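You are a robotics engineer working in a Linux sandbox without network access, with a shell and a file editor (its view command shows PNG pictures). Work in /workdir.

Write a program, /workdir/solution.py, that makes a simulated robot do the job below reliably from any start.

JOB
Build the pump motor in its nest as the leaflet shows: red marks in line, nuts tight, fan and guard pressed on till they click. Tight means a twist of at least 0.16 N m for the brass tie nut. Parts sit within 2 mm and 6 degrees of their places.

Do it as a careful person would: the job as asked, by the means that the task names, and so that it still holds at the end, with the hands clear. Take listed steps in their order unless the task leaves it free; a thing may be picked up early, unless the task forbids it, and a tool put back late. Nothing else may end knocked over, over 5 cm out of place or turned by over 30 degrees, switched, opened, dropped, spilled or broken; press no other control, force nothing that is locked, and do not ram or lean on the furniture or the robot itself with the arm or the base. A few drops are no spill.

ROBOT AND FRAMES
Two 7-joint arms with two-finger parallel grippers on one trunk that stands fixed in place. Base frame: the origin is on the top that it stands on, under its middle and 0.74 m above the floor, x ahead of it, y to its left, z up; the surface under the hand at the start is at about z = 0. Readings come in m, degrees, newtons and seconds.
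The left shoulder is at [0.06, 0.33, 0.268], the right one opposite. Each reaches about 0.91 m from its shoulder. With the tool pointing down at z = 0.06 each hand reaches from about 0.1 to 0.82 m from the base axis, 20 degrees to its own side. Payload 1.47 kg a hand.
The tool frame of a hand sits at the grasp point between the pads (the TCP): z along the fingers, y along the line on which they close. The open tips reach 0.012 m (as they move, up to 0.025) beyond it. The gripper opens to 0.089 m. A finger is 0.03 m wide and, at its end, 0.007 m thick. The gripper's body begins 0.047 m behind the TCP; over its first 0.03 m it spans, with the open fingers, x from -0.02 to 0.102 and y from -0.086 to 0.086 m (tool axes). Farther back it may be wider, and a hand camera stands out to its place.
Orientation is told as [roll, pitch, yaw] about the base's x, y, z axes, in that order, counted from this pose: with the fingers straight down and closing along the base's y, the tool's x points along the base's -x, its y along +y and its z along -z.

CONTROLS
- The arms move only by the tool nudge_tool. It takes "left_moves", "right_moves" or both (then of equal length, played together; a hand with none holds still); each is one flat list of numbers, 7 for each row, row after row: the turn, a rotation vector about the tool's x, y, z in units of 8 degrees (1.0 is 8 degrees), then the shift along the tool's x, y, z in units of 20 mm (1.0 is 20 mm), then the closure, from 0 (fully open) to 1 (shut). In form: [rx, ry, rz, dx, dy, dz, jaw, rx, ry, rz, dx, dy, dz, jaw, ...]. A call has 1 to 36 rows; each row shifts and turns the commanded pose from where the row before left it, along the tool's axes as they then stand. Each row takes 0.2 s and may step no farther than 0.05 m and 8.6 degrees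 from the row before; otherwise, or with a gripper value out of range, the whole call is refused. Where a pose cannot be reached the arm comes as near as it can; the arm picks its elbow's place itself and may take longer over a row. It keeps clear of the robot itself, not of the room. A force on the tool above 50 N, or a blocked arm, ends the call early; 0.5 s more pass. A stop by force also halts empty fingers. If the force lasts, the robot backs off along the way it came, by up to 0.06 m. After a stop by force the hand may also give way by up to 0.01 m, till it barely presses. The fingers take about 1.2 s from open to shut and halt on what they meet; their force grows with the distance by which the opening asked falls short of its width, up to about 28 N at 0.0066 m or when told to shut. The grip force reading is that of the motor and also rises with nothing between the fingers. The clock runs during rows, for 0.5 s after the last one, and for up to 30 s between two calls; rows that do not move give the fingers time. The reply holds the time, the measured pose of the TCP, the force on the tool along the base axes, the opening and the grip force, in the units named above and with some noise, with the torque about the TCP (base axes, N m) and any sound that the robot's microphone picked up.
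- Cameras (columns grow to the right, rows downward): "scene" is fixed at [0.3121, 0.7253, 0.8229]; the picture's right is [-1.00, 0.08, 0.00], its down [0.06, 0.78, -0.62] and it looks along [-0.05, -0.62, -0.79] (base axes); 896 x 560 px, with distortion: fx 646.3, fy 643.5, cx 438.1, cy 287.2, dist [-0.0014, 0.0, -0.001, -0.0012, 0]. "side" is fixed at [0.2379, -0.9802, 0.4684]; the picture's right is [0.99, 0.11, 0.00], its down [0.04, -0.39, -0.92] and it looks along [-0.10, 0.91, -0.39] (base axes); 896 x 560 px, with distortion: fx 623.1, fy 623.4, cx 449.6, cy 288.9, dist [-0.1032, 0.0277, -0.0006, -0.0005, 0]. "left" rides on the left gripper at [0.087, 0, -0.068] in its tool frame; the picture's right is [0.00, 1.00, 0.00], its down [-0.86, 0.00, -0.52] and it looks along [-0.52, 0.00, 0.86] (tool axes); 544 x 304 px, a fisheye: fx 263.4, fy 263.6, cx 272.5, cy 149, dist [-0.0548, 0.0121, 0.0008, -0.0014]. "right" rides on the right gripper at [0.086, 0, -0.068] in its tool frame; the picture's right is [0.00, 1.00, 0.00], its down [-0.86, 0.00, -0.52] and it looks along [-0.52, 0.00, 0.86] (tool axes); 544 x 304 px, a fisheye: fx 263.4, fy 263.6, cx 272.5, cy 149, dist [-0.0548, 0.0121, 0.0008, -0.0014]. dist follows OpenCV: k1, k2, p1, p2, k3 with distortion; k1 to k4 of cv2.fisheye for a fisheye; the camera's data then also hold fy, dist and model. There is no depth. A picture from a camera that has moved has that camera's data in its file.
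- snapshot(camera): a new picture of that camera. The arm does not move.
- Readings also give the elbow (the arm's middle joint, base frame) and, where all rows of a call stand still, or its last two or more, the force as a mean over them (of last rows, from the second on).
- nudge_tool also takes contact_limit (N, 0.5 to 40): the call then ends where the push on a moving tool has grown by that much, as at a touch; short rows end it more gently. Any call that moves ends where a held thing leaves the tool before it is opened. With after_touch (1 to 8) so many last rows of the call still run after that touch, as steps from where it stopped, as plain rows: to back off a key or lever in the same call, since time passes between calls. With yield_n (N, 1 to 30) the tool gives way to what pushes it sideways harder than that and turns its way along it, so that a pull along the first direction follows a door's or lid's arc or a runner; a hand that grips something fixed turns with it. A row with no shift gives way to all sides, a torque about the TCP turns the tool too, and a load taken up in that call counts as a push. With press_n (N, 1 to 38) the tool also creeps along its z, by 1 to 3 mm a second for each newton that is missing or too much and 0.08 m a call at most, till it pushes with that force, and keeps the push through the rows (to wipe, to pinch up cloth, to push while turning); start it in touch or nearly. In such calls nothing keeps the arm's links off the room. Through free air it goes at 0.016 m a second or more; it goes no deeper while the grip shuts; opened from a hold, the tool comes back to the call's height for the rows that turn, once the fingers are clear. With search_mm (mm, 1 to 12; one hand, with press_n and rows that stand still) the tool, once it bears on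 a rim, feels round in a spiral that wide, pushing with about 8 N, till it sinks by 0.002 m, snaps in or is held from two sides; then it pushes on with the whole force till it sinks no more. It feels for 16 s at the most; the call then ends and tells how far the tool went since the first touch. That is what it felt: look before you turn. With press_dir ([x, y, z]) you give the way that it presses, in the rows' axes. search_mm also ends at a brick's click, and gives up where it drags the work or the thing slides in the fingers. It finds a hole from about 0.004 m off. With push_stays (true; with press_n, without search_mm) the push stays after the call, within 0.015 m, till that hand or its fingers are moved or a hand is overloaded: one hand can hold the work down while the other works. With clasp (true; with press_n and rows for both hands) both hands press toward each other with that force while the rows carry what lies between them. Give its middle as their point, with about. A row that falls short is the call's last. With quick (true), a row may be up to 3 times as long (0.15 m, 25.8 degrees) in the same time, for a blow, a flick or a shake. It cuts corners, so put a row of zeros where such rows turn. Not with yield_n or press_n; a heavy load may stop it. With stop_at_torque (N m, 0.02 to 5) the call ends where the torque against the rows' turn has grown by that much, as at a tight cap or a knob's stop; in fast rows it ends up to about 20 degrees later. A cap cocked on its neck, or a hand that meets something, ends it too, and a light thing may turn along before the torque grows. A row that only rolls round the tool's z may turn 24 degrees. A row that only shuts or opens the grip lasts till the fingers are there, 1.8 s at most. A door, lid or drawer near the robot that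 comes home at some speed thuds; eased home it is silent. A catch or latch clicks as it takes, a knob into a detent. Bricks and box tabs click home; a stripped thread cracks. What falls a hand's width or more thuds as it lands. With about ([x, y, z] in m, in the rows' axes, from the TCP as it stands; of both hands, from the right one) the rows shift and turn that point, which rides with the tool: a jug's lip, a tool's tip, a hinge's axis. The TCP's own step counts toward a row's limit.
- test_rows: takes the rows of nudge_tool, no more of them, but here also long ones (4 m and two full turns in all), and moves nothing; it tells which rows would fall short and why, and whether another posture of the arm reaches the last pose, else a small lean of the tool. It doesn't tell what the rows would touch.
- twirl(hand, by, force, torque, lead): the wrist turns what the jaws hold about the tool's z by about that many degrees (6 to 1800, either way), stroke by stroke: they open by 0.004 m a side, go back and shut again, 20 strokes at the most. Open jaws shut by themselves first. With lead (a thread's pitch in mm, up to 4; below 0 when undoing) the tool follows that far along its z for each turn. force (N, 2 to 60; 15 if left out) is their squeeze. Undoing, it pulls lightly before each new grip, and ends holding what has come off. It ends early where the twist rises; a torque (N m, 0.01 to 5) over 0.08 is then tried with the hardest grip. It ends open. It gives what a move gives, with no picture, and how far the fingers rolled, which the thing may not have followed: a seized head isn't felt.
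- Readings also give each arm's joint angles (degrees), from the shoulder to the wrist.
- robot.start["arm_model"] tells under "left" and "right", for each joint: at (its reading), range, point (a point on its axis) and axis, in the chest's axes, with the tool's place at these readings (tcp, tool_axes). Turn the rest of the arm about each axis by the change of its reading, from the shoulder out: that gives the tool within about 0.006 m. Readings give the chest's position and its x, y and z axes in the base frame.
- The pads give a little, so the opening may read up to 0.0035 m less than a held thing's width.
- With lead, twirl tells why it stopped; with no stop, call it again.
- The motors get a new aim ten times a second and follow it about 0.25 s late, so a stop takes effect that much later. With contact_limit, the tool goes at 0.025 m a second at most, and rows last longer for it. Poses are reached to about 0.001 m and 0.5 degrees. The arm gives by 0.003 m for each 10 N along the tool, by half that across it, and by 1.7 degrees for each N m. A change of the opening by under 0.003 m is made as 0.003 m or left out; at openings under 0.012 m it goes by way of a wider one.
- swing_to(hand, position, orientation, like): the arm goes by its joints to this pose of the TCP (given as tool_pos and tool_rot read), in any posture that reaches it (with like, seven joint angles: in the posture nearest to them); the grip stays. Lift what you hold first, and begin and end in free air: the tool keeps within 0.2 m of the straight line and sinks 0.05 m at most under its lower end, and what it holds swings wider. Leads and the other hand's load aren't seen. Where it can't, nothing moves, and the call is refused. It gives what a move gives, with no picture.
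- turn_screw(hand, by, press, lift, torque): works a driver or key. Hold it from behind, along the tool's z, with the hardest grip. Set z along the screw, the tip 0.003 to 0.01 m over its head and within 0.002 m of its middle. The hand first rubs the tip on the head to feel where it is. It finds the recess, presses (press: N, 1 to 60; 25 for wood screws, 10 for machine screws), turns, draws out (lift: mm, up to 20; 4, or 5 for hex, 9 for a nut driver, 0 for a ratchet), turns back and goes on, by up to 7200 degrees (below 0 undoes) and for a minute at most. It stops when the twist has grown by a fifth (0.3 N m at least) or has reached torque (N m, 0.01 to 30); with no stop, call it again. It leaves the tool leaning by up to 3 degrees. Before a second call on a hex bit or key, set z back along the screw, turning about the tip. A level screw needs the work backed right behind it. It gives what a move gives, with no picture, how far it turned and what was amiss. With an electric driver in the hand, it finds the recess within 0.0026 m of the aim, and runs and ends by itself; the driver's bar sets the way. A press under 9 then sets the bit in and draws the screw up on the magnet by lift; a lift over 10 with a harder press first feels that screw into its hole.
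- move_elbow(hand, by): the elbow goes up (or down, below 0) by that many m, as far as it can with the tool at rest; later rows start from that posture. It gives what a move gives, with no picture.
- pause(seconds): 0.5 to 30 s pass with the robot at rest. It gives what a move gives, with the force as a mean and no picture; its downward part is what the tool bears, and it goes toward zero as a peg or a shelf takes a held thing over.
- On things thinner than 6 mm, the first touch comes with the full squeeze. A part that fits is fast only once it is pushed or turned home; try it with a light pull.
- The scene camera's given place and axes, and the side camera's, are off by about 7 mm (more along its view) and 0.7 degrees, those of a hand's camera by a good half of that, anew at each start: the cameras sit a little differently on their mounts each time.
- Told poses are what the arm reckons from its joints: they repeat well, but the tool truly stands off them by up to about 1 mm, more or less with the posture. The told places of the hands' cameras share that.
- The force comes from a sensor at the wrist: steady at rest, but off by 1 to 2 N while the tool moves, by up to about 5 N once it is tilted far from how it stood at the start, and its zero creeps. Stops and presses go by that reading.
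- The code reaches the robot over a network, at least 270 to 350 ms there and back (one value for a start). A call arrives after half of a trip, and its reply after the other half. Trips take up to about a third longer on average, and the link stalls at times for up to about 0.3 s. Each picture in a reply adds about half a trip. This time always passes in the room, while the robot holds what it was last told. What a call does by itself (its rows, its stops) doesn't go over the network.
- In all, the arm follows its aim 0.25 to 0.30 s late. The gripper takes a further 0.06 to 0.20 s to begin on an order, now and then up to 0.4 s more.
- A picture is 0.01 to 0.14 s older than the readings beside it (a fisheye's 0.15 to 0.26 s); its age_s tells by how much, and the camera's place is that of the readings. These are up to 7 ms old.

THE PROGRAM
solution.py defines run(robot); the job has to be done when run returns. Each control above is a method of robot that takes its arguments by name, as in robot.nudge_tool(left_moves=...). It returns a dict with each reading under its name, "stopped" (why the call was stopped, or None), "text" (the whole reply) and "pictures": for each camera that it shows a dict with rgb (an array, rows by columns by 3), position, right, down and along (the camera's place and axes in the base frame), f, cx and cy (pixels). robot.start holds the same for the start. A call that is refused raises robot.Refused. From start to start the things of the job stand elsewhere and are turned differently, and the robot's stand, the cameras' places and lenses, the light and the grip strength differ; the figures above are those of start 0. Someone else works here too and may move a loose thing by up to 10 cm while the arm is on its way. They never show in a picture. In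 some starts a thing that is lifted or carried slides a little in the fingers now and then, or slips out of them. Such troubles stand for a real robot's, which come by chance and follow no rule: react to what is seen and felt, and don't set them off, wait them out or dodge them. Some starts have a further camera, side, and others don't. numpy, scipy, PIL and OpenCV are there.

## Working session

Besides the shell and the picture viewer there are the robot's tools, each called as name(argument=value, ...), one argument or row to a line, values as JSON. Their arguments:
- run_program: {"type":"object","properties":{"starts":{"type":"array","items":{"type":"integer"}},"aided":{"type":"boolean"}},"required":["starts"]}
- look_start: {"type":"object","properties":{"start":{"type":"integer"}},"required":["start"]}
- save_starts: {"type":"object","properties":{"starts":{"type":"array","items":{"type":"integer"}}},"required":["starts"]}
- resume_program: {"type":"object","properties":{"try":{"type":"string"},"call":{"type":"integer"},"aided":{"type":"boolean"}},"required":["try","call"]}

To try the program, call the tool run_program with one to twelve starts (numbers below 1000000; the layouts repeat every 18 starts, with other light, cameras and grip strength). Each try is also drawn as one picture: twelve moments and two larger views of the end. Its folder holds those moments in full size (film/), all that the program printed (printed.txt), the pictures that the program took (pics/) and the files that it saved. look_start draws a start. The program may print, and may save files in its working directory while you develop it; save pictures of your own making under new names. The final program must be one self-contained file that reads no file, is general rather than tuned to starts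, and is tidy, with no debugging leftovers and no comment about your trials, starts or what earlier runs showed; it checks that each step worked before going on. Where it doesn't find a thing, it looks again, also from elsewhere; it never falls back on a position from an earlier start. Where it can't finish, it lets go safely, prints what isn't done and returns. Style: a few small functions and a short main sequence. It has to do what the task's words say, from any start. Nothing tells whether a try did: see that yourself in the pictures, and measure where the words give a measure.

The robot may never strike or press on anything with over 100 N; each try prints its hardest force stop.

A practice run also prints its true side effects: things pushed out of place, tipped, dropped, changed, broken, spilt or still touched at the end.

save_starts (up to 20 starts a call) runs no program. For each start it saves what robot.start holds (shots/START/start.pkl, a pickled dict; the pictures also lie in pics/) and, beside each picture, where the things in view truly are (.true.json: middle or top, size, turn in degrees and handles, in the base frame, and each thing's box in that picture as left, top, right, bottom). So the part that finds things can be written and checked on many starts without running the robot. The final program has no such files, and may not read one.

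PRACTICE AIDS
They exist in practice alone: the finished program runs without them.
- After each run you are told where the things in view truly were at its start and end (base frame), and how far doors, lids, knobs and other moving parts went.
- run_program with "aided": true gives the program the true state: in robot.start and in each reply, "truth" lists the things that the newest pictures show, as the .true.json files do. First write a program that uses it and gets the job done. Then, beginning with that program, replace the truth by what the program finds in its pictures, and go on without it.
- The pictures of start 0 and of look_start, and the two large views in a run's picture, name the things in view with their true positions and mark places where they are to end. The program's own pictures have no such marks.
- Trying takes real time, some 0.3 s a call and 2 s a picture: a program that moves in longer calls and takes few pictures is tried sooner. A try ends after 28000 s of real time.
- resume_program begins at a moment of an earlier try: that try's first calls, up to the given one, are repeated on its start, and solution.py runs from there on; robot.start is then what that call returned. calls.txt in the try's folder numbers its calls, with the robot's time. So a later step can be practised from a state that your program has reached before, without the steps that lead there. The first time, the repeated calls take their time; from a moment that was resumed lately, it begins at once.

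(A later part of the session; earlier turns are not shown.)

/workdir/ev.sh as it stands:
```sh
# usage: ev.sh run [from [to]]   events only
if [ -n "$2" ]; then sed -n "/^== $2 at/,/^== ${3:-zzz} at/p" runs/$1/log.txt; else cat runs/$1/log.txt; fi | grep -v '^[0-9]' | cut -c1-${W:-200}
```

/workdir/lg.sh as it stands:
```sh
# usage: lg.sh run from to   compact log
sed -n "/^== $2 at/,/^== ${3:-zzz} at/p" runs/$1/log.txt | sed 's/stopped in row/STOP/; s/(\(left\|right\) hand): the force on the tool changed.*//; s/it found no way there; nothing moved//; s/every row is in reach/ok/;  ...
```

run_program(
  starts=[126,128,129,131,136,137,140,141,142,127,132,138],
  aided=true,
)

```text
start 126: the program ran to its end; ended at 2029 s after 1100 calls; force stops 0; side effects: none; picture: runs/024_start126/film.png
truly, at the start (base frame, m): end shield middle [0.269, 0.192, 0.039], turned -180.0 degrees; black-sealed bearing middle [0.226, 0.32, 0.004], turned -42.0 degrees; black-sealed bearing middle [0.314, 0.334, 0.004], turned 141.0 degrees; small stator middle [0.408, 0.412, 0.023], turned -8.0 degrees; small rotor middle [0.349, 0.119, 0.053], turned 116.0 degrees; brass spacer middle [0.168, 0.384, 0.008], turned -127.0 degrees; flanged crankcase middle [0.106, 0.085, 0.023], turned -82.0 degrees; weighted eccentric middle [0.264, -0.411, 0.008], turned 167.0 degrees; red-sealed bearing middle [0.235, -0.261, 0.004], turned 129.0 degrees; piston rod middle [0.178, -0.459, 0.01], turned -143.0 degrees; blue collar middle [0.327, -0.168, 0.005], turned -54.0 degrees; brass tie nut middle [0.031, -0.24, 0.007], turned -6.0 degrees; brass tie nut middle [0.134, -0.105, 0.007], turned -85.0 degrees; white fan middle [0.38, -0.003, 0.007], turned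 -35.0 degrees; four-legged guard middle [0.116, 0.196, 0.033], turned 159.0 degrees; pump motor leaflet middle [0.595, 0.134, 0.133], turned -77.0 degrees
truly, at the end (base frame, m): end shield middle [0.255, 0.04, 0.049], turned -92.0 degrees; black-sealed bearing middle [0.254, 0.04, 0.025], turned 28.0 degrees; black-sealed bearing middle [0.255, 0.04, 0.076], turned 82.0 degrees; small stator middle [0.254, 0.04, 0.041], turned -26.0 degrees; brass spacer middle [0.255, 0.039, 0.064], turned 141.0 degrees; flanged crankcase middle [0.255, 0.049, 0.074], turned -92.0 degrees; weighted eccentric middle [0.255, 0.036, 0.088], turned -90.0 degrees; red-sealed bearing middle [0.255, 0.043, 0.092], turned 174.0 degrees; piston rod middle [0.256, 0.063, 0.092], turned -93.0 degrees; blue collar middle [0.255, 0.04, 0.101], turned -23.0 degrees; brass tie nut middle [0.299, 0.038, 0.085], turned 91.0 degrees; brass tie nut middle [0.211, 0.041, 0.085], turned 5.0 degrees; white fan middle [0.255, 0.04, 0.113], turned -18.0 degrees; four-legged guard middle [0.255, 0.04, 0.107], turned 178.0 degrees; electric cross screwdriver middle [0.261, -1.06, 0.159], turned -90.0 degrees
Trying again: the fingers didn't close on the black-sealed bearing.
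Trying again: the black-sealed bearing slipped out of the fingers.
Trying again: the crankcase is not where it was.
Trying again: the fingers didn't close on the brass tie nut.
Trying again: the piston rod slid in the fingers.
Trying again: the piston rod slid in the fingers.
built

start 128: the program ran to its end; ended at 1620 s after 752 calls; force stops 0; side effects: none; picture: runs/024_start128/film.png
truly, at the start (base frame, m): end shield middle [0.219, 0.424, 0.039], turned -44.0 degrees; black-sealed bearing middle [0.156, 0.274, 0.004], turned -114.0 degrees; black-sealed bearing middle [0.493, 0.315, 0.004], turned 54.0 degrees; small stator middle [0.366, 0.289, 0.023], turned -164.0 degrees; small rotor middle [0.448, 0.21, 0.057], turned -178.0 degrees; brass spacer middle [0.505, 0.516, 0.008], turned -146.0 degrees; flanged crankcase middle [0.199, 0.172, 0.023], turned -132.0 degrees; weighted eccentric middle [0.358, 0.056, 0.008], turned 92.0 degrees; red-sealed bearing middle [0.258, 0.074, 0.004], turned -129.0 degrees; piston rod middle [0.17, -0.053, 0.01], turned -81.0 degrees; blue collar middle [0.062, 0.086, 0.005], turned -173.0 degrees; brass tie nut middle [0.413, 0.116, 0.007], turned -59.0 degrees; brass tie nut middle [0.208, 0.009, 0.007], turned -165.0 degrees; white fan middle [0.712, 0.522, 0.007], turned -96.0 degrees; four-legged guard middle [0.382, 0.452, 0.033], turned 28.0 degrees; pump motor leaflet middle [0.543, 0.011, 0.133], turned -131.0 degrees
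truly, at the end (base frame, m): end shield middle [0.279, 0.202, 0.049], turned -137.0 degrees; black-sealed bearing middle [0.279, 0.202, 0.025], turned -40.0 degrees; black-sealed bearing middle [0.279, 0.202, 0.076], turned 17.0 degrees; small stator middle [0.279, 0.202, 0.041], turned 162.0 degrees; small rotor middle [0.279, 0.202, 0.07], turned 166.0 degrees; brass spacer middle [0.279, 0.202, 0.064], turned 154.0 degrees; flanged crankcase middle [0.286, 0.208, 0.073], turned -137.0 degrees; weighted eccentric middle [0.276, 0.199, 0.088], turned -138.0 degrees; red-sealed bearing middle [0.282, 0.204, 0.092], turned -115.0 degrees; piston rod middle [0.296, 0.217, 0.092], turned -137.0 degrees; blue collar middle [0.279, 0.202, 0.101], turned -129.0 degrees; brass tie nut middle [0.249, 0.234, 0.085], turned -59.0 degrees; brass tie nut middle [0.309, 0.17, 0.085], turned 112.0 degrees; white fan middle [0.279, 0.202, 0.113], turned -139.0 degrees; four-legged guard middle [0.279, 0.202, 0.107], turned -47.0 degrees; pump motor leaflet middle [0.543, 0.011, 0.133], turned -131.0 degrees
Trying again: the stator is not where it was.
built

start 129: the program ran to its end; ended at 1894 s after 942 calls; force stops 0; side effects: none; picture: runs/024_start129/film.png
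truly, at the start (base frame, m): end shield middle [0.368, 0.327, 0.039], turned -176.0 degrees; black-sealed bearing middle [0.376, 0.145, 0.004], turned 99.0 degrees; black-sealed bearing middle [0.655, 0.389, 0.004], turned -173.0 degrees; small stator middle [0.737, 0.464, 0.023], turned 129.0 degrees; small rotor middle [0.446, 0.113, 0.053], turned -39.0 degrees; brass spacer middle [0.464, 0.379, 0.008], turned -27.0 degrees; flanged crankcase middle [0.163, 0.048, 0.023], turned 159.0 degrees; weighted eccentric middle [0.084, 0.207, 0.008], turned -139.0 degrees; red-sealed bearing middle [-0.037, 0.19, 0.004], turned 101.0 degrees; piston rod middle [0.084, -0.15, 0.012], turned -61.0 degrees; blue collar middle [0.121, -0.055, 0.005], turned 106.0 degrees; brass tie nut middle [0.146, 0.359, 0.007], turned 14.0 degrees; brass tie nut middle [0.026, 0.144, 0.007], turned 150.0 degrees; white fan middle [0.419, 0.591, 0.007], turned 99.0 degrees; four-legged guard middle [0.532, 0.427, 0.033], turned -45.0 degrees; pump motor leaflet middle [0.471, -0.054, 0.133], turned -134.0 degrees
truly, at the end (base frame, m): end shield middle [0.28, 0.202, 0.049], turned -136.0 degrees; black-sealed bearing middle [0.28, 0.202, 0.025], turned 82.0 degrees; black-sealed bearing middle [0.28, 0.202, 0.076], turned 165.0 degrees; small stator middle [0.28, 0.202, 0.041], turned 99.0 degrees; small rotor middle [0.28, 0.202, 0.07], turned -38.0 degrees; brass spacer middle [0.28, 0.202, 0.064], turned -72.0 degrees; flanged crankcase middle [0.287, 0.208, 0.074], turned -136.0 degrees; weighted eccentric middle [0.277, 0.199, 0.088], turned -138.0 degrees; red-sealed bearing middle [0.283, 0.203, 0.092], turned -170.0 degrees; piston rod middle [0.297, 0.217, 0.092],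 turned -135.0 degrees; blue collar middle [0.28, 0.202, 0.101], turned 162.0 degrees; brass tie nut middle [0.249, 0.234, 0.085], turned 104.0 degrees; brass tie nut middle [0.31, 0.17, 0.085], turned -141.0 degrees; white fan middle [0.28, 0.202, 0.113], turned 20.0 degrees; four-legged guard middle [0.28, 0.202, 0.107], turned -45.0 degrees; pump motor leaflet middle [0.471, -0.054, 0.133], turned -134.0 degrees
Trying again: the black-sealed bearing is not where it was.
Trying again: the brass tie nut slid in the fingers.
Trying again: the brass tie nut slipped out of the fingers.
Trying again: the eccentric slipped out of the fingers.
built

start 131: the program ran to its end; ended at 838 s after 460 calls; force stops 0; side effects: none; picture: runs/024_start131/film.png
truly, at the start (base frame, m): end shield middle [0.29, 0.414, 0.039], turned -111.0 degrees; black-sealed bearing middle [0.453, 0.487, 0.004], turned -10.0 degrees; black-sealed bearing middle [0.516, 0.584, 0.004], turned -6.0 degrees; small stator middle [0.649, 0.541, 0.023], turned -151.0 degrees; small rotor middle [0.663, 0.365, 0.053], turned -151.0 degrees; brass spacer middle [0.371, 0.294, 0.008], turned 173.0 degrees; flanged crankcase middle [0.012, 0.151, 0.023], turned -151.0 degrees; weighted eccentric middle [0.133, -0.176, 0.008], turned -106.0 degrees; red-sealed bearing middle [0.221, 0.331, 0.004], turned 177.0 degrees; piston rod middle [0.261, -0.014, 0.01], turned -160.0 degrees; blue collar middle [0.162, -0.118, 0.005], turned -153.0 degrees; brass tie nut middle [0.039, -0.18, 0.007], turned 146.0 degrees; brass tie nut middle [0.205, 0.151, 0.007], turned -114.0 degrees; white fan middle [0.413, 0.148, 0.007], turned 20.0 degrees; four-legged guard middle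 [0.569, 0.329, 0.033], turned -69.0 degrees; pump motor leaflet middle [0.542, 0.025, 0.133], turned -132.0 degrees
truly, at the end (base frame, m): end shield middle [0.279, 0.202, 0.049], turned -134.0 degrees; black-sealed bearing middle [0.28, 0.203, 0.025], turned -74.0 degrees; black-sealed bearing middle [0.516, 0.584, 0.004], turned -6.0 degrees; small stator middle [0.28, 0.203, 0.041], turned 150.0 degrees; small rotor middle [0.663, 0.365, 0.053], turned -151.0 degrees; brass spacer middle [0.371, 0.294, 0.008], turned 173.0 degrees; flanged crankcase middle [0.012, 0.151, 0.023], turned -151.0 degrees; weighted eccentric middle [0.133, -0.176, 0.008], turned -106.0 degrees; red-sealed bearing middle [0.339, 0.05, 0.004], turned 132.0 degrees; piston rod middle [0.261, -0.014, 0.01], turned -160.0 degrees; blue collar middle [0.162, -0.118, 0.005], turned -153.0 degrees; brass tie nut middle [0.039, -0.18, 0.007], turned 146.0 degrees; brass tie nut middle [0.205, 0.151, 0.007], turned -114.0 degrees; white fan middle [0.413, 0.148, 0.007], turned 20.0 degrees; four-legged guard middle [0.569, 0.329, 0.033], turned -69.0 degrees; pump motor leaflet middle [0.542, 0.025, 0.133], turned -132.0 degrees
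Trying again: the black-sealed bearing is not where it was.
Trying again: the fingers didn't close on the rotor.
Trying again: the fingers didn't close on the rotor.
Trying again: the rotor lies otherwise than it seemed.
Trying again: the rotor lies otherwise than it seemed.
Trying again: the rotor lies otherwise than it seemed.
Trying again: the rotor lies otherwise than it seemed.
Trying again: the fingers didn't close on the rotor.
Trying again: the rotor lies otherwise than it seemed.
Trying again: the fingers didn't close on the rotor.
Trying again: the fingers didn't close on the rotor.
Trying again: the fingers didn't close on the rotor.
Trying again: the fingers didn't close on the rotor.
Trying again: the fingers didn't close on the rotor.
Trying again: the fingers didn't close on the rotor.
STOPPED the rotor can't be handled 3

start 136: the program ran to its end; ended at 1699 s after 792 calls; force stops 0; side effects: none; picture: runs/024_start136/film.png
truly, at the start (base frame, m): end shield middle [0.434, -0.189, 0.039], turned 153.0 degrees; black-sealed bearing middle [0.133, -0.208, 0.004], turned 122.0 degrees; black-sealed bearing middle [0.293, 0.006, 0.004], turned -105.0 degrees; small stator middle [0.1, -0.057, 0.023], turned 159.0 degrees; small rotor middle [0.21, -0.139, 0.053], turned 146.0 degrees; brass spacer middle [-0.043, -0.066, 0.008], turned 7.0 degrees; flanged crankcase middle [0.375, -0.332, 0.023], turned 53.0 degrees; weighted eccentric middle [0.286, -0.417, 0.008], turned 92.0 degrees; red-sealed bearing middle [0.243, -0.343, 0.004], turned 126.0 degrees; piston rod middle [0.533, -0.637, 0.01], turned 45.0 degrees; blue collar middle [0.478, -0.366, 0.005], turned 152.0 degrees; brass tie nut middle [0.508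, -0.52, 0.007], turned 36.0 degrees; brass tie nut middle [0.717, -0.317, 0.007], turned 91.0 degrees; white fan middle [0.146, 0.265, 0.007], turned 172.0 degrees; four-legged guard middle [0.159, 0.09, 0.033], turned -33.0 degrees; pump motor leaflet middle [0.534, -0.003, 0.133], turned -54.0 degrees
truly, at the end (base frame, m): end shield middle [0.293, -0.216, 0.049], turned 133.0 degrees; black-sealed bearing middle [0.293, -0.216, 0.025], turned 58.0 degrees; black-sealed bearing middle [0.293, -0.215, 0.076], turned -137.0 degrees; small stator middle [0.293, -0.216, 0.041], turned 98.0 degrees; small rotor middle [0.293, -0.216, 0.07], turned 157.0 degrees; brass spacer middle [0.293, -0.215, 0.064], turned -116.0 degrees; flanged crankcase middle [0.287, -0.209, 0.074], turned -47.0 degrees; weighted eccentric middle [0.296, -0.218, 0.088], turned -49.0 degrees; red-sealed bearing middle [0.291, -0.213, 0.092], turned 154.0 degrees; piston rod middle [0.278, -0.198, 0.092], turned -47.0 degrees; blue collar middle [0.293, -0.215, 0.101], turned -180.0 degrees; brass tie nut middle [0.325, -0.186, 0.085], turned 2.0 degrees; brass tie nut middle [0.261, -0.246, 0.085], turned -159.0 degrees; white fan middle [0.293, -0.216, 0.113], turned -45.0 degrees; four-legged guard middle [0.293, -0.215, 0.107], turned -48.0 degrees; pump motor leaflet middle [0.534, -0.003, 0.133], turned -54.0 degrees
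built

start 137: the program ran to its end; ended at 2156 s after 1139 calls; force stops 0; side effects: none; picture: runs/024_start137/film.png
truly, at the start (base frame, m): end shield middle [0.0, 0.485, 0.039], turned -152.0 degrees; black-sealed bearing middle [0.306, 0.444, 0.004], turned 137.0 degrees; black-sealed bearing middle [0.043, 0.151, 0.004], turned -49.0 degrees; small stator middle [0.161, 0.511, 0.023], turned -160.0 degrees; small rotor middle [0.372, 0.387, 0.053], turned 160.0 degrees; brass spacer middle [-0.038, 0.241, 0.008], turned -90.0 degrees; flanged crankcase middle [0.347, 0.15, 0.023], turned 12.0 degrees; weighted eccentric middle [0.293, -0.215, 0.009], turned -123.0 degrees; red-sealed bearing middle [0.243, 0.067, 0.004], turned 160.0 degrees; piston rod middle [0.111, -0.095, 0.01], turned -132.0 degrees; blue collar middle [0.36, -0.083, 0.005], turned 159.0 degrees; brass tie nut middle [0.033, 0.243, 0.007], turned -141.0 degrees; brass tie nut middle [0.158, 0.037, 0.007], turned -139.0 degrees; white fan middle [0.292, 0.67, 0.007], turned -86.0 degrees; four-legged guard middle [0.214, 0.369, 0.033], turned 114.0 degrees; pump motor leaflet middle [0.542, 0.275, 0.133], turned -84.0 degrees
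truly, at the end (base frame, m): end shield middle [0.206, 0.19, 0.049], turned 89.0 degrees; black-sealed bearing middle [0.206, 0.19, 0.025], turned 104.0 degrees; black-sealed bearing middle [0.206, 0.191, 0.076], turned -121.0 degrees; small stator middle [0.206, 0.191, 0.041], turned 143.0 degrees; small rotor middle [0.206, 0.191, 0.07], turned 101.0 degrees; flanged crankcase middle [0.206, 0.2, 0.074], turned -91.0 degrees; weighted eccentric middle [0.206, 0.187, 0.088], turned -91.0 degrees; red-sealed bearing middle [0.206, 0.194, 0.092], turned 178.0 degrees; piston rod middle [0.207, 0.213, 0.092], turned -91.0 degrees; blue collar middle [0.206, 0.191, 0.101], turned -179.0 degrees; brass tie nut middle [0.162, 0.191, 0.085], turned -29.0 degrees; brass tie nut middle [0.25, 0.19, 0.085], turned -177.0 degrees; white fan middle [0.206, 0.191, 0.113], turned 173.0 degrees; four-legged guard middle [0.206, 0.191, 0.107], turned 85.0 degrees; electric cross screwdriver middle [0.211, -0.91, 0.159], turned -90.0 degrees; way bar (green end pushed in: it drives in; red: o middle [0.216, -0.91, 0.108], slid to -0.005 (shut -0.005, open 0.005)
truly, parts that move: way bar (green end pushed in: it drives in; red: o slides from -5 (shut) to 5 (open) mm: -5 at the start, -5 to -5 on the way, -5 at the end
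Trying again: the brass tie nut slipped out of the fingers.
Trying again: the brass tie nut slipped out of the fingers.
Trying again: the brass tie nut lies otherwise than it seemed.
Trying again: the brass tie nut slipped out of the fingers.
Trying again: the eccentric lies otherwise than it seemed.
Trying again: the blue collar slipped out of the fingers.
Trying again: the blue collar slid in the fingers.
built

start 140: the program ran to its end; ended at 719 s after 364 calls; force stops 0; side effects: none; picture: runs/024_start140/film.png
truly, at the start (base frame, m): end shield middle [0.002, 0.45, 0.039], turned -175.0 degrees; black-sealed bearing middle [0.351, 0.201, 0.004], turned -95.0 degrees; black-sealed bearing middle [0.054, 0.251, 0.004], turned 15.0 degrees; small stator middle [0.2, 0.384, 0.023], turned 96.0 degrees; small rotor middle [0.202, 0.051, 0.053], turned 65.0 degrees; brass spacer middle [0.332, 0.519, 0.008], turned -68.0 degrees; flanged crankcase middle [0.075, -0.124, 0.023], turned 82.0 degrees; weighted eccentric middle [0.212, -0.092, 0.008], turned -25.0 degrees; red-sealed bearing middle [0.282, -0.005, 0.004], turned 56.0 degrees; piston rod middle [0.337, -0.281, 0.01], turned -142.0 degrees; blue collar middle [0.159, -0.011, 0.005], turned 136.0 degrees; brass tie nut middle [0.126, 0.097, 0.007], turned -100.0 degrees; brass tie nut middle [0.046, 0.179, 0.007], turned -132.0 degrees; white fan middle [0.234, 0.289, 0.007], turned 86.0 degrees; four-legged guard middle [0.195, 0.555, 0.033], turned -120.0 degrees; pump motor leaflet middle [0.506, 0.171, 0.133], turned -87.0 degrees
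truly, at the end (base frame, m): end shield middle [0.205, 0.19, 0.049], turned 91.0 degrees; black-sealed bearing middle [0.351, 0.201, 0.004], turned -95.0 degrees; black-sealed bearing middle [0.054, 0.251, 0.004], turned 15.0 degrees; small stator middle [0.2, 0.384, 0.023], turned 96.0 degrees; small rotor middle [0.202, 0.051, 0.053], turned 65.0 degrees; brass spacer middle [0.332, 0.519, 0.008], turned -68.0 degrees; flanged crankcase middle [0.075, -0.124, 0.023], turned 82.0 degrees; weighted eccentric middle [0.212, -0.092, 0.008], turned -25.0 degrees; red-sealed bearing middle [0.282, -0.005, 0.004], turned 56.0 degrees; piston rod middle [0.337, -0.281, 0.01], turned -142.0 degrees; blue collar middle [0.159, -0.011, 0.005], turned 136.0 degrees; brass tie nut middle [0.126, 0.097, 0.007], turned -100.0 degrees; brass tie nut middle [0.339, -0.05, 0.007], turned 48.0 degrees; white fan middle [0.234, 0.289, 0.007], turned 86.0 degrees; four-legged guard middle [0.195, 0.555, 0.033], turned -120.0 degrees; electric cross screwdriver middle [0.211, -0.91, 0.159], turned -90.0 degrees
Trying again: no hand can get at the black-sealed bearing.
Trying again: no hand can get at the black-sealed bearing.
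Trying again: no hand can get at the black-sealed bearing.
Trying again: no hand can get at the black-sealed bearing.
Trying again: no hand can get at the black-sealed bearing.
Trying again: no hand can get at the black-sealed bearing.
Trying again: no hand can get at the black-sealed bearing.
Trying again: no hand can get at the black-sealed bearing.
Trying again: no hand can get at the black-sealed bearing.
Trying again: no hand can get at the black-sealed bearing.
Trying again: no hand can get at the black-sealed bearing.
Trying again: no hand can get at the black-sealed bearing.
Trying again: no hand can get at the black-sealed bearing.
STOPPED the black-sealed bearing can't be handled 1

start 141: the program ran to its end; ended at 2077 s after 1063 calls; force stops 0; side effects: none; picture: runs/024_start141/film.png
truly, at the start (base frame, m): end shield middle [0.189, -0.115, 0.039], turned 104.0 degrees; black-sealed bearing middle [0.019, -0.168, 0.004], turned -76.0 degrees; black-sealed bearing middle [0.273, 0.27, 0.004], turned 175.0 degrees; small stator middle [0.108, 0.065, 0.023], turned -4.0 degrees; small rotor middle [0.267, 0.137, 0.053], turned 98.0 degrees; brass spacer middle [0.233, 0.18, 0.008], turned 175.0 degrees; flanged crankcase middle [0.204, -0.556, 0.023], turned -103.0 degrees; weighted eccentric middle [0.175, -0.287, 0.008], turned -111.0 degrees; red-sealed bearing middle [0.356, -0.299, 0.004], turned -53.0 degrees; piston rod middle [0.281, -0.445, 0.01], turned -170.0 degrees; blue collar middle [0.197, -0.38, 0.005], turned -126.0 degrees; brass tie nut middle [-0.001, -0.414, 0.007], turned 170.0 degrees; brass tie nut middle [0.348, -0.526, 0.007], turned 165.0 degrees; white fan middle [-0.058, -0.166, 0.007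], turned 140.0 degrees; four-legged guard middle [0.084, 0.221, 0.033], turned -147.0 degrees; pump motor leaflet middle [0.533, -0.264, 0.133], turned -84.0 degrees
truly, at the end (base frame, m): end shield middle [0.206, -0.21, 0.049], turned 88.0 degrees; black-sealed bearing middle [0.206, -0.21, 0.025], turned 164.0 degrees; small stator middle [0.206, -0.21, 0.041], turned -21.0 degrees; small rotor middle [0.206, -0.21, 0.07], turned 79.0 degrees; brass spacer middle [0.206, -0.21, 0.064], turned 142.0 degrees; flanged crankcase middle [0.207, -0.201, 0.074], turned -92.0 degrees; weighted eccentric middle [0.206, -0.213, 0.088], turned -93.0 degrees; red-sealed bearing middle [0.207, -0.207, 0.092], turned -11.0 degrees; piston rod middle [0.207, -0.187, 0.092], turned -91.0 degrees; blue collar middle [0.207, -0.209, 0.101], turned -68.0 degrees; brass tie nut middle [0.25, -0.211, 0.085], turned -77.0 degrees; brass tie nut middle [0.162, -0.209, 0.085], turned -10.0 degrees; white fan middle [0.206, -0.21, 0.113], turned 59.0 degrees; four-legged guard middle [0.206, -0.21, 0.107], turned -93.0 degrees; silver outlet head middle [0.205, 0.69, 0.011], turned -90.0 degrees
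Trying again: the fingers didn't close on the black-sealed bearing.
Trying again: the black-sealed bearing is not where it was.
Trying again: the fingers didn't close on the brass tie nut.
Trying again: the piston rod slid in the fingers.
Trying again: the fingers didn't close on the guard.
built

start 142: the program ran to its end; ended at 1894 s after 901 calls; force stops 0; side effects: none; picture: runs/024_start142/film.png
truly, at the start (base frame, m): end shield middle [0.17, 0.074, 0.039], turned 134.0 degrees; black-sealed bearing middle [0.382, -0.148, 0.004], turned -106.0 degrees; black-sealed bearing middle [0.028, -0.132, 0.004], turned -35.0 degrees; small stator middle [0.13, 0.193, 0.023], turned 79.0 degrees; small rotor middle [-0.089, -0.059, 0.053], turned 135.0 degrees; brass spacer middle [-0.085, 0.045, 0.008], turned 114.0 degrees; flanged crankcase middle [0.379, -0.426, 0.023], turned -56.0 degrees; weighted eccentric middle [0.44, -0.187, 0.018], turned -46.0 degrees; red-sealed bearing middle [0.312, -0.575, 0.004], turned 63.0 degrees; piston rod middle [0.587, -0.592, 0.01], turned 138.0 degrees; blue collar middle [0.333, -0.331, 0.005], turned 143.0 degrees; brass tie nut middle [0.425, -0.18, 0.007], turned 52.0 degrees; brass tie nut middle [0.503, -0.35, 0.007], turned -165.0 degrees; white fan middle [0.106, -0.214, 0.007], turned 172.0 degrees; four-legged guard middle [-0.023, 0.117, 0.033], turned 109.0 degrees; pump motor leaflet middle [0.508, -0.005, 0.133], turned -41.0 degrees
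truly, at the end (base frame, m): end shield middle [0.294, -0.215, 0.049], turned 134.0 degrees; black-sealed bearing middle [0.294, -0.214, 0.076], turned -106.0 degrees; black-sealed bearing middle [0.294, -0.214, 0.025], turned -44.0 degrees; small stator middle [0.294, -0.215, 0.041], turned 34.0 degrees; small rotor middle [0.294, -0.214, 0.07], turned 63.0 degrees; brass spacer middle [0.295, -0.215, 0.064], turned 135.0 degrees; flanged crankcase middle [0.288, -0.208, 0.074], turned -47.0 degrees; weighted eccentric middle [0.297, -0.217, 0.088], turned -45.0 degrees; red-sealed bearing middle [0.293, -0.212, 0.092], turned 133.0 degrees; piston rod middle [0.279, -0.198, 0.092], turned -46.0 degrees; blue collar middle [0.295, -0.214, 0.101], turned 168.0 degrees; brass tie nut middle [0.262, -0.245, 0.085], turned 142.0 degrees; brass tie nut middle [0.326, -0.184, 0.085], turned 129.0 degrees; white fan middle [0.294, -0.214, 0.113], turned 131.0 degrees; four-legged guard middle [0.295, -0.214, 0.107], turned 134.0 degrees; pump motor leaflet middle [0.508, -0.005, 0.133], turned -41.0 degrees
Trying again: the fingers didn't close on the stator.
Trying again: the stator is not where it was.
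built

start 127: the program ran to its end; ended at 1987 s after 1073 calls; force stops 0; side effects: none; picture: runs/024_start127/film.png
truly, at the start (base frame, m): end shield middle [0.136, -0.109, 0.039], turned 138.0 degrees; black-sealed bearing middle [0.39, -0.119, 0.004], turned -132.0 degrees; black-sealed bearing middle [0.273, -0.042, 0.004], turned -135.0 degrees; small stator middle [0.232, 0.218, 0.023], turned -81.0 degrees; small rotor middle [0.09, -0.22, 0.053], turned -150.0 degrees; brass spacer middle [0.096, 0.184, 0.008], turned 104.0 degrees; flanged crankcase middle [0.24, -0.274, 0.023], turned -82.0 degrees; weighted eccentric middle [0.232, -0.509, 0.008], turned -56.0 degrees; red-sealed bearing middle [0.106, -0.566, 0.004], turned 89.0 degrees; piston rod middle [0.355, -0.32, 0.01], turned -93.0 degrees; blue collar middle [0.421, -0.437, 0.005], turned -86.0 degrees; brass tie nut middle [0.427, -0.675, 0.007], turned -150.0 degrees; brass tie nut middle [0.366, -0.181, 0.007], turned -158.0 degrees; white fan middle [0.369, 0.277, 0.007], turned 91.0 degrees; four-legged guard middle [0.469, 0.138, 0.033], turned 179.0 degrees; pump motor leaflet middle [0.582, -0.22, 0.133], turned -89.0 degrees
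truly, at the end (base frame, m): end shield middle [0.255, -0.16, 0.049], turned 88.0 degrees; black-sealed bearing middle [0.256, -0.16, 0.025], turned -163.0 degrees; black-sealed bearing middle [0.256, -0.16, 0.076], turned -139.0 degrees; small stator middle [0.256, -0.16, 0.041], turned -171.0 degrees; small rotor middle [0.256, -0.16, 0.07], turned -169.0 degrees; brass spacer middle [0.255, -0.16, 0.064], turned -140.0 degrees; flanged crankcase middle [0.256, -0.151, 0.074], turned -92.0 degrees; weighted eccentric middle [0.256, -0.164, 0.088], turned -93.0 degrees; red-sealed bearing middle [0.264, 0.056, 0.004], turned 137.0 degrees; piston rod middle [0.355, -0.32, 0.01], turned -93.0 degrees; blue collar middle [0.421, -0.437, 0.005], turned -86.0 degrees; brass tie nut middle [0.299, -0.162, 0.085], turned -156.0 degrees; brass tie nut middle [0.211, -0.158, 0.085], turned -84.0 degrees; white fan middle [0.369, 0.277, 0.007], turned 91.0 degrees; four-legged guard middle [0.469, 0.138, 0.033], turned 179.0 degrees; silver outlet head middle [0.255, 0.74, 0.011], turned -90.0 degrees
Trying again: the stator stuck 4 mm short of its seat.
Trying again: the brass spacer slid in the fingers.
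Trying again: the brass spacer lies otherwise than it seemed.
Trying again: the brass tie nut slipped out of the fingers.
Trying again: the black-sealed bearing slipped out of the fingers.
Trying again: the red-sealed bearing slid in the fingers.
Trying again: the red-sealed bearing slid in the fingers.
Trying again: the red-sealed bearing slid in the fingers.
Trying again: the red-sealed bearing lies otherwise than it seemed.
Trying again: the red-sealed bearing slid in the fingers.
Trying again: the red-sealed bearing lies otherwise than it seemed.
Trying again: the red-sealed bearing slid in the fingers.
Trying again: the red-sealed bearing slid in the fingers.
Trying again: the red-sealed bearing slid in the fingers.
Trying again: the red-sealed bearing slid in the fingers.
Trying again: the red-sealed bearing slid in the fingers.
Trying again: the red-sealed bearing slid in the fingers.
Trying again: the red-sealed bearing lies otherwise than it seemed.
Trying again: the red-sealed bearing slid in the fingers.
STOPPED the red-sealed bearing can't be handled 10

start 132: the program ran to its end; ended at 1734 s after 680 calls; force stops 0; side effects: none; picture: runs/024_start132/film.png
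truly, at the start (base frame, m): end shield middle [0.386, -0.185, 0.039], turned 148.0 degrees; black-sealed bearing middle [0.194, 0.215, 0.004], turned -19.0 degrees; black-sealed bearing middle [0.137, 0.006, 0.004], turned 131.0 degrees; small stator middle [0.229, 0.062, 0.023], turned -173.0 degrees; small rotor middle [0.288, -0.266, 0.053], turned -180.0 degrees; brass spacer middle [0.301, 0.306, 0.008], turned 55.0 degrees; flanged crankcase middle [0.029, -0.155, 0.023], turned 73.0 degrees; weighted eccentric middle [0.204, -0.44, 0.008], turned -85.0 degrees; red-sealed bearing middle [0.146, -0.223, 0.004], turned -26.0 degrees; piston rod middle [0.301, -0.372, 0.01], turned -7.0 degrees; blue collar middle [0.222, -0.309, 0.005], turned -65.0 degrees; brass tie nut middle [0.234, -0.597, 0.007], turned -121.0 degrees; brass tie nut middle [0.449, -0.296, 0.007], turned -75.0 degrees; white fan middle [0.319, 0.155, 0.007], turned -73.0 degrees; four-legged guard middle [0.443, 0.329, 0.033], turned -122.0 degrees; pump motor leaflet middle [0.595, -0.046, 0.133], turned -82.0 degrees
truly, at the end (base frame, m): end shield middle [0.256, -0.11, 0.049], turned 88.0 degrees; black-sealed bearing middle [0.256, -0.11, 0.025], turned -93.0 degrees; black-sealed bearing middle [0.137, 0.006, 0.004], turned 131.0 degrees; small stator middle [0.256, -0.11, 0.041], turned 124.0 degrees; small rotor middle [0.257, -0.11, 0.07], turned -147.0 degrees; brass spacer middle [0.257, -0.11, 0.064], turned -5.0 degrees; flanged crankcase middle [0.256, -0.101, 0.074], turned -92.0 degrees; weighted eccentric middle [0.204, -0.44, 0.008], turned -85.0 degrees; red-sealed bearing middle [0.146, -0.223, 0.004], turned -26.0 degrees; piston rod middle [0.301, -0.372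, 0.01], turned -7.0 degrees; blue collar middle [0.222, -0.309, 0.005], turned -65.0 degrees; brass tie nut middle [0.307, -0.145, 0.017], turned -146.0 degrees; brass tie nut middle [0.212, -0.108, 0.086], turned -34.0 degrees; white fan middle [0.319, 0.155, 0.007], turned -73.0 degrees; four-legged guard middle [0.443, 0.329, 0.033], turned -122.0 degrees; silver outlet head middle [0.255, 0.79, 0.011], turned -90.0 degrees
STOPPED the brass tie nut can't be handled 8

start 138: the program ran to its end; ended at 1803 s after 873 calls; force stops 0; side effects: none; picture: runs/024_start138/film.png
truly, at the start (base frame, m): end shield middle [0.159, -0.042, 0.039], turned 44.0 degrees; black-sealed bearing middle [0.239, 0.05, 0.004], turned -107.0 degrees; black-sealed bearing middle [0.409, 0.166, 0.004], turned 110.0 degrees; small stator middle [0.171, 0.289, 0.023], turned -142.0 degrees; small rotor middle [0.428, 0.076, 0.053], turned -37.0 degrees; brass spacer middle [0.351, 0.105, 0.008], turned 108.0 degrees; flanged crankcase middle [0.234, -0.37, 0.023], turned 84.0 degrees; weighted eccentric middle [0.384, -0.638, 0.008], turned -67.0 degrees; red-sealed bearing middle [0.381, -0.175, 0.004], turned 73.0 degrees; piston rod middle [0.365, -0.482, 0.01], turned -56.0 degrees; blue collar middle [0.203, -0.59, 0.005], turned 32.0 degrees; brass tie nut middle [0.257, -0.462, 0.007], turned -50.0 degrees; brass tie nut middle [0.227, -0.247, 0.007], turned -66.0 degrees; white fan middle [0.261, 0.245, 0.007], turned -175.0 degrees; four-legged guard middle [0.137, 0.105, 0.033], turned 103.0 degrees; pump motor leaflet middle [0.552, -0.215, 0.133], turned -91.0 degrees
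truly, at the end (base frame, m): end shield middle [0.256, -0.16, 0.049], turned 88.0 degrees; black-sealed bearing middle [0.256, -0.16, 0.025], turned -51.0 degrees; black-sealed bearing middle [0.256, -0.16, 0.076], turned 76.0 degrees; small stator middle [0.256, -0.16, 0.041], turned -170.0 degrees; small rotor middle [0.256, -0.16, 0.07], turned -89.0 degrees; brass spacer middle [0.256, -0.16, 0.064], turned 74.0 degrees; flanged crankcase middle [0.256, -0.151, 0.074], turned -92.0 degrees; weighted eccentric middle [0.256, -0.164, 0.088], turned -91.0 degrees; red-sealed bearing middle [0.257, -0.157, 0.092], turned 87.0 degrees; piston rod middle [0.257, -0.137, 0.092], turned -92.0 degrees; brass tie nut middle [0.3, -0.161, 0.085], turned -72.0 degrees; brass tie nut middle [0.212, -0.159, 0.085], turned -57.0 degrees; white fan middle [0.256, -0.16, 0.113], turned 148.0 degrees; four-legged guard middle [0.256, -0.16, 0.107], turned 86.0 degrees; silver outlet head middle [0.255, 0.74, 0.011], turned -90.0 degrees
Trying again: the stator slipped out of the fingers.
Trying again: the stator slid in the fingers.
Trying again: the eccentric slipped out of the fingers.
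built
```

```bash
cd /workdir; sh ev.sh 024_start131 s3 | cut -c1-140 | head -50; sh lg.sh 024_start131 s3 | grep -v test | head -36
```

```text
== s3 at call 283 cpu 60
OVER rotor left rank 1 lean 2 heading -15 crowd 0.0
CONFIRM 1.46 rotor [454.8 243.5 -21.3] y-0 t5 ERR -208.2,-121.5,-21.3
CONFIRM 1.31 rotor [454.4 243.5 -21.5] y-0 t5 ERR -208.6,-121.5,-21.5
PRINT Trying again: the fingers didn't close on the rotor.
OVER rotor left rank 1 lean -3 heading -60 crowd 0.0
CONFIRM 1.37 rotor [454.0 243.7 -21.6] y0 t5 ERR -209.0,-121.3,-21.6
CONFIRM 1.18 rotor [453.2 243.6 -21.6] y0 t5 ERR -209.8,-121.4,-21.6
PRINT Trying again: the fingers didn't close on the rotor.
OVER rotor left rank 1 lean 4 heading 45 crowd 0.0
CONFIRM 1.45 rotor [453.0 244.0 -21.7] y0 t5 ERR -210.0,-121.0,-21.7
CONFIRM 0.82 rotor [458.4 245.8 -0.0] y0 t0 ERR -204.6,-119.2,-0.0
PRINT Trying again: the rotor lies otherwise than it seemed.
OVER rotor left rank 0 lean 0 heading -105 crowd 0.0
CONFIRM 0.63 rotor [450.7 240.9 -0.0] y0 t0 ERR -212.3,-124.1,-0.0
CONFIRM 0.85 rotor [449.7 233.9 -0.0] y0 t0 ERR -213.3,-131.1,-0.0
PRINT Trying again: the rotor lies otherwise than it seemed.
OVER rotor left rank 0 lean 0 heading 90 crowd 0.0
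CONFIRM 1.09 rotor [450.6 248.1 -0.0] y0 t0 ERR -212.4,-116.9,-0.0
CONFIRM 1.32 rotor [459.0 242.2 -18.3] y0 t10 ERR -204.0,-122.8,-18.3
PRINT Trying again: the rotor lies otherwise than it seemed.
OVER rotor left rank 1 lean -4 heading -150 crowd 0.0
CONFIRM 1.34 rotor [457.4 238.2 -18.3] y0 t11 ERR -205.6,-126.8,-18.3
CONFIRM 1.23 rotor [461.3 244.3 -26.2] y0 t13 ERR -201.7,-120.7,-26.2
PRINT Trying again: the rotor lies otherwise than it seemed.
OVER rotor left rank 1 lean -2 heading 120 crowd 0.0
CONFIRM 1.35 rotor [461.6 240.6 -26.0] y-0 t13 ERR -201.4,-124.4,-26.0
CONFIRM 1.21 rotor [461.9 239.3 -25.9] y-0 t13 ERR -201.1,-125.7,-25.9
PRINT Trying again: the fingers didn't close on the rotor.
OVER rotor left rank 1 lean 12 heading 15 crowd 0.0
CONFIRM 1.30 rotor [460.9 241.3 -25.8] y-0 t13 ERR -202.1,-123.7,-25.8
CONFIRM 1.43 rotor [458.4 240.4 -19.6] y0 t8 ERR -204.6,-124.6,-19.6
PRINT Trying again: the rotor lies otherwise than it seemed.
OVER rotor left rank 1 lean -7 heading 150 crowd 0.0
CONFIRM 1.36 rotor [455.5 239.8 -19.5] y0 t8 ERR -207.5,-125.2,-19.5
CONFIRM 1.20 rotor [455.0 240.1 -19.6] y0 t9 ERR -208.0,-124.9,-19.6
PRINT Trying again: the fingers didn't close on the rotor.
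OVER rotor left rank 1 lean 13 heading -46 crowd 0.0
CONFIRM 1.39 rotor [458.1 239.0 -19.6] y0 t8 ERR -204.9,-126.0,-19.6
CONFIRM 1.30 rotor [458.1 239.3 -19.6] y0 t8 ERR -204.9,-125.7,-19.6
PRINT Trying again: the fingers didn't close on the rotor.
OVER rotor left rank 1 lean 12 heading 180 crowd 0.0
CONFIRM 1.62 rotor [456.9 240.9 -19.7] y0 t8 ERR -206.1,-124.1,-19.7
CONFIRM 1.44 rotor [456.5 240.3 -19.9] y0 t8 ERR -206.5,-124.7,-19.9
PRINT Trying again: the fingers didn't close on the rotor.
OVER rotor left rank 1 lean -19 heading 28 crowd 0.0
CONFIRM 1.36 rotor [458.1 240.7 -19.9] y0 t8 ERR -204.9,-124.3,-19.9
CONFIRM 1.18 rotor [458.3 239.9 -19.9] y0 t8 ERR -204.7,-125.1,-19.9
PRINT Trying again: the fingers didn't close on the rotor.
OVER rotor left rank 1 lean 1 heading 60 crowd 0.0
== s3 at call 283 cpu 60
284 513.5 nudge l  p[246.2 232.4 172.5] r[0.2 -0.2 136.8] F[-0.09 0.16 0.57] g25.9
286 515.7 swing l  p[449.0 235.7 241.4] r[-4.9 1.6 164.9] F[-0.1 -0.2 0.9] g25.9 q[16 -15 1 131 -5 63 4]
OVER rotor left rank 1 lean 2 heading -15 crowd 0.0
288 517.1 nudge l  p[448.0 235.6 240.6] r[-4.9 2.0 164.9] F[-0.01 0.25 1.0] g25.9
289 snap left takerotor
CONFIRM 1.46 rotor [454.8 243.5 -21.3] y-0 t5 ERR -208.2,-121.5,-21.3
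290 522.9 nudge l contact=10 p[447.3 236.3 139.4] r[-4.9 2.0 164.9] F[-0.2 0.3 1.1] g25.9
291 524.0 nudge l  p[447.6 236.1 139.9] r[-4.9 2.0 164.9] F[-0.18 0.15 1.03] g25.9
292 snap left takerotor
CONFIRM 1.31 rotor [454.4 243.5 -21.5] y-0 t5 ERR -208.6,-121.5,-21.5
293 527.5 nudge l contact=5 p[450.9 235.0 96.6] r[-5.1 1.0 165.0] F[0.0 0.3 1.1] g25.9
294 529.5 nudge l contact=5 p[450.3 235.1 86.5] r[-5.1 1.0 165.0] F[-0.2 0.2 0.9] g25.9
295 531.1 nudge l  p[450.1 234.8 86.3] r[-5.0 0.5 164.9] F[-0.17 0.3 0.98] g0.0
296 532.9 nudge l  p[450.1 234.8 86.3] r[-5.0 0.5 165.0] F[-0.16 0.32 0.95] g25.9
PRINT Trying again: the fingers didn't close on the rotor.
297 534.5 nudge l  p[450.3 234.9 138.8] r[-5.0 0.5 164.9] F[-0.2 0.2 0.6] g25.9
298 536.9 nudge l  p[449.6 234.6 240.7] r[-5.0 0.5 164.9] F[-0.3 0.0 0.6] g25.9
299 538.0 nudge l  p[451.9 235.3 241.8] r[-5.0 0.5 165.0] F[0.3 -0.1 0.4] g25.9
301 541.1 swing l  p[450.5 235.0 241.0] r[-4.1 -3.1 120.1] F[-0.3 0.0 0.9] g25.9 q[19 -14 -3 130 -6 64 -41]
OVER rotor left rank 1 lean -3 heading -60 crowd 0.0
303 542.7 nudge l  p[450.4 234.9 240.9] r[-4.1 -3.1 120.2] F[-0.26 0.12 0.98] g25.9
304 snap left takerotor
CONFIRM 1.37 rotor [454.0 243.7 -21.6] y0 t5 ERR -209.0,-121.3,-21.6
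305 548.4 nudge l contact=10 p[450.3 233.0 137.7] r[-4.0 -2.8 120.2] F[-0.3 0.0 0.5] g25.9
306 549.4 nudge l  p[450.4 232.8 138.0] r[-4.1 -2.8 120.1] F[-0.39 0.13 0.62] g25.9
307 snap left takerotor
CONFIRM 1.18 rotor [453.2 243.6 -21.6] y0 t5 ERR -209.8,-121.4,-21.6
308 552.9 nudge l contact=5 p[451.1 236.4 95.2] r[-3.2 -3.6 120.1] F[-0.4 0.0 0.8] g25.9
309 554.5 nudge l contact=5 p[452.0 234.4 87.1] r[-2.8 -3.2 120.6] F[-0.2 0.5 1.0] g25.9
310 556.3 nudge l  p[452.3 234.5 87.1] r[-2.5 -3.5 120.6] F[0.04 0.2 1.09] g0.0
311 558.0 nudge l  p[452.3 234.5 87.1] r[-2.5 -3.5 120.6] F[0.09 0.2 1.1] g25.9
PRINT Trying again: the fingers didn't close on the rotor.
312 559.7 nudge l  p[451.1 234.8 138.0] r[-2.5 -3.5 120.5] F[-0.1 0.0 0.6] g25.9
313 562.0 nudge l  p[451.2 234.9 240.4] r[-2.5 -3.5 120.5] F[-0.1 0.2 0.7] g25.9
315 566.3 swing l  p[451.4 235.1 240.8] r[-2.9 3.6 -135.0] F[-0.2 0.0 0.9] g25.9 q[12 -13 4 128 -4 65 62]
```

```bash
cd /workdir && sh ev.sh 024_start127 s10 | cut -c1-140 | head -42; sh ev.sh 024_start132 s6 | cut -c1-240 | head -40
```

```text
== s10 at call 656 cpu 70
OVER red right rank 0 lean 0 heading -75 crowd 0.0
CONFIRM 1.69 red [106.5 -566.1 0.1] y0 t0 ERR 0.5,-0.1,0.1
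CONFIRM 1.57 red [107.1 -566.1 0.6] y-0 t0 ERR 1.1,-0.1,0.6
TAKEN right red [107.4 -566.4 94.2] y-0 t0 ERR 0.4,-0.4,1.2
LOAD [-6.6 -6.2 -8.9] red [249.6 -162.4 135.0] y118 t7 ERR -6.4,-5.4,-8.0
PRINT Trying again: the red-sealed bearing slid in the fingers.
OVER red right rank 0 lean 0 heading 80 crowd 0.0
CONFIRM 1.70 red [405.5 -85.8 0.2] y110 t0 ERR -0.5,1.2,0.2
CONFIRM 1.71 red [405.5 -85.7 0.6] y110 t0 ERR -0.5,1.3,0.6
TAKEN right red [405.2 -86.3 94.1] y110 t0 ERR 0.2,0.7,1.1
LOAD [-6.1 -5.8 -8.6] red [249.5 -161.8 135.7] y73 t6 ERR -6.5,-4.8,-7.3
PRINT Trying again: the red-sealed bearing slid in the fingers.
OVER red right rank 0 lean 0 heading 80 crowd 0.0
CONFIRM 1.75 red [405.9 -85.3 0.2] y65 t0 ERR -1.1,0.7,0.2
CONFIRM 1.66 red [406.0 -85.1 0.3] y65 t0 ERR -1.0,0.9,0.3
TAKEN right red [406.5 -84.9 93.3] y65 t0 ERR -0.5,1.1,0.3
LOAD [-6.7 -6.2 -8.9] red [249.6 -162.3 134.9] y27 t7 ERR -6.4,-5.3,-8.1
PRINT Trying again: the red-sealed bearing slid in the fingers.
OVER red right rank 0 lean 0 heading 80 crowd 0.0
CONFIRM 1.77 red [405.9 -84.7 0.2] y20 t0 ERR -1.1,1.3,0.2
CONFIRM 1.72 red [405.8 -84.5 0.7] y20 t0 ERR -1.2,1.5,0.7
PRINT Trying again: the red-sealed bearing lies otherwise than it seemed.
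OVER red right rank 0 lean 0 heading -25 crowd 0.0
CONFIRM 1.68 red [407.0 -84.5 0.8] y20 t0 ERR -0.0,1.5,0.8
CONFIRM 1.55 red [406.9 -84.1 0.1] y20 t0 ERR -0.1,1.9,0.1
TAKEN right red [406.7 -83.7 93.6] y20 t0 ERR -0.3,0.3,0.6
LOAD [-6.3 -6.  -8.7] red [248.8 -161.3 135.6] y88 t8 ERR -7.2,-5.3,-8.4
PRINT Trying again: the red-sealed bearing slid in the fingers.
OVER red right rank 0 lean 0 heading -25 crowd 0.0
CONFIRM 1.65 red [406.5 -84.6 0.2] y80 t0 ERR 0.5,1.4,0.2
CONFIRM 1.51 red [406.8 -84.4 0.5] y80 t0 ERR 0.8,1.6,0.5
PRINT Trying again: the red-sealed bearing lies otherwise than it seemed.
OVER red right rank 0 lean 0 heading 140 crowd 0.0
CONFIRM 1.82 red [405.6 -85.5 0.6] y80 t0 ERR -0.4,0.5,0.6
CONFIRM 1.78 red [405.6 -85.6 0.3] y80 t0 ERR -0.4,0.4,0.3
TAKEN right red [406.0 -86.0 93.7] y80 t0 ERR 0.0,1.0,0.7
LOAD [-6.2 -5.7 -8.4] red [249.9 -162.0 135.1] y-18 t6 ERR -6.1,-5.0,-7.9
PRINT Trying again: the red-sealed bearing slid in the fingers.
OVER red right rank 0 lean 0 heading -70 crowd 0.0
CONFIRM 1.73 red [406.0 -85.8 0.2] y-25 t0 ERR 1.0,1.2,0.2
CONFIRM 1.61 red [406.4 -85.9 0.5] y-25 t0 ERR 1.4,1.1,0.5
== s6 at call 382 cpu 60
OVER nut right rank 0 lean 0 heading -60 crowd 0.0
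CONFIRM 1.90 nut [234.6 -597.0 -0.0] y-0 t0 ERR 0.6,0.0,-0.0
CONFIRM 1.83 nut [234.9 -596.9 0.1] y0 t0 ERR 0.9,0.1,0.1
TAKEN right nut [235.0 -596.9 94.9] y0 t0 ERR 0.0,0.1,-0.1
LOAD [-0.9  0.2  0.1] nut [298.9 -109.9 144.1] y105 t0 ERR -1.1,0.1,0.1
MOTOR 0.59 [ 0.8 -0.2] -0.7
MOTOR 0.59 [0.3 0.2] -1.0
HOME [ 300.6 -111.6  106.6]
MOTOR 0.61 [0.1 0.7] -2.3
SEATED nut True TRUE shiel -0.2,-0.3 z10 y179 t0; black 0.8,-0.3 z21 y-2 t0; stato -0.2,-0.3 z18 y-145 t0; rotor 0.8,-0.3 z17 y-55 t0; space 0.8,0.7 z56 y87 t0; crank -0.2,-0.8 z51 y-2 t0
== s7 at call 416 cpu 61
OVER nut right rank 0 lean 0 heading 0 crowd 0.0
CONFIRM 1.91 nut [448.6 -296.1 0.0] y-0 t0 ERR -0.4,-0.1,0.0
CONFIRM 1.72 nut [448.6 -295.7 0.1] y-0 t0 ERR -0.4,0.3,0.1
TAKEN right nut [448.5 -295.1 94.4] y-0 t0 ERR 0.5,-0.1,0.4
LOAD [-0.8  0.3  0.1] nut [211.4 -109.5 143.9] y44 t0 ERR -0.6,0.5,-0.1
MOTOR 0.64 [ 0.  -0.2] -2.3
MOTOR 0.52 [-0.5  0.1] -2.4
HOME [ 213.1 -108.   107.3]
MOTOR 0.48 [-0.6 -0.9] 0.5
SEATED nut True TRUE shiel -0.2,-1.1 z10 y-179 t0; black -0.2,-0.1 z21 y-1 t0; stato -0.2,-1.1 z18 y-144 t0; rotor -0.2,-0.1 z17 y-55 t0; space -0.2,-0.1 z56 y87 t0; crank -0.2,-0.4 z51 y1 t0; nut 0.3
MOTOR 0.48 [-0.1  1.1] 0.4
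MOTOR 0.51 [-0.5  1.4] 0.3
TIGHT False
MOTOR 0.44 [ 0.6 -0.4] 0.4
MOTOR 0.52 [0.7 0.4] 0.4
TIGHT False
MOTOR 0.45 [ 0.2 -0.5] -0.0
MOTOR 0.51 [0.2 0.1] 0.0
TIGHT False
MOTOR 0.47 [ 0.1 -0.3] 0.1
MOTOR 0.53 [-0.4  0.4] 0.3
TIGHT False
MOTOR 0.47 [ 0.1 -0.1] -0.1
MOTOR 0.52 [-0.5  0.4] -0.0
TIGHT False
MOTOR 0.46 [ 0.1 -0.5] -0.3
MOTOR 0.50 [-0.3 -0.1] -0.9
TIGHT False
```

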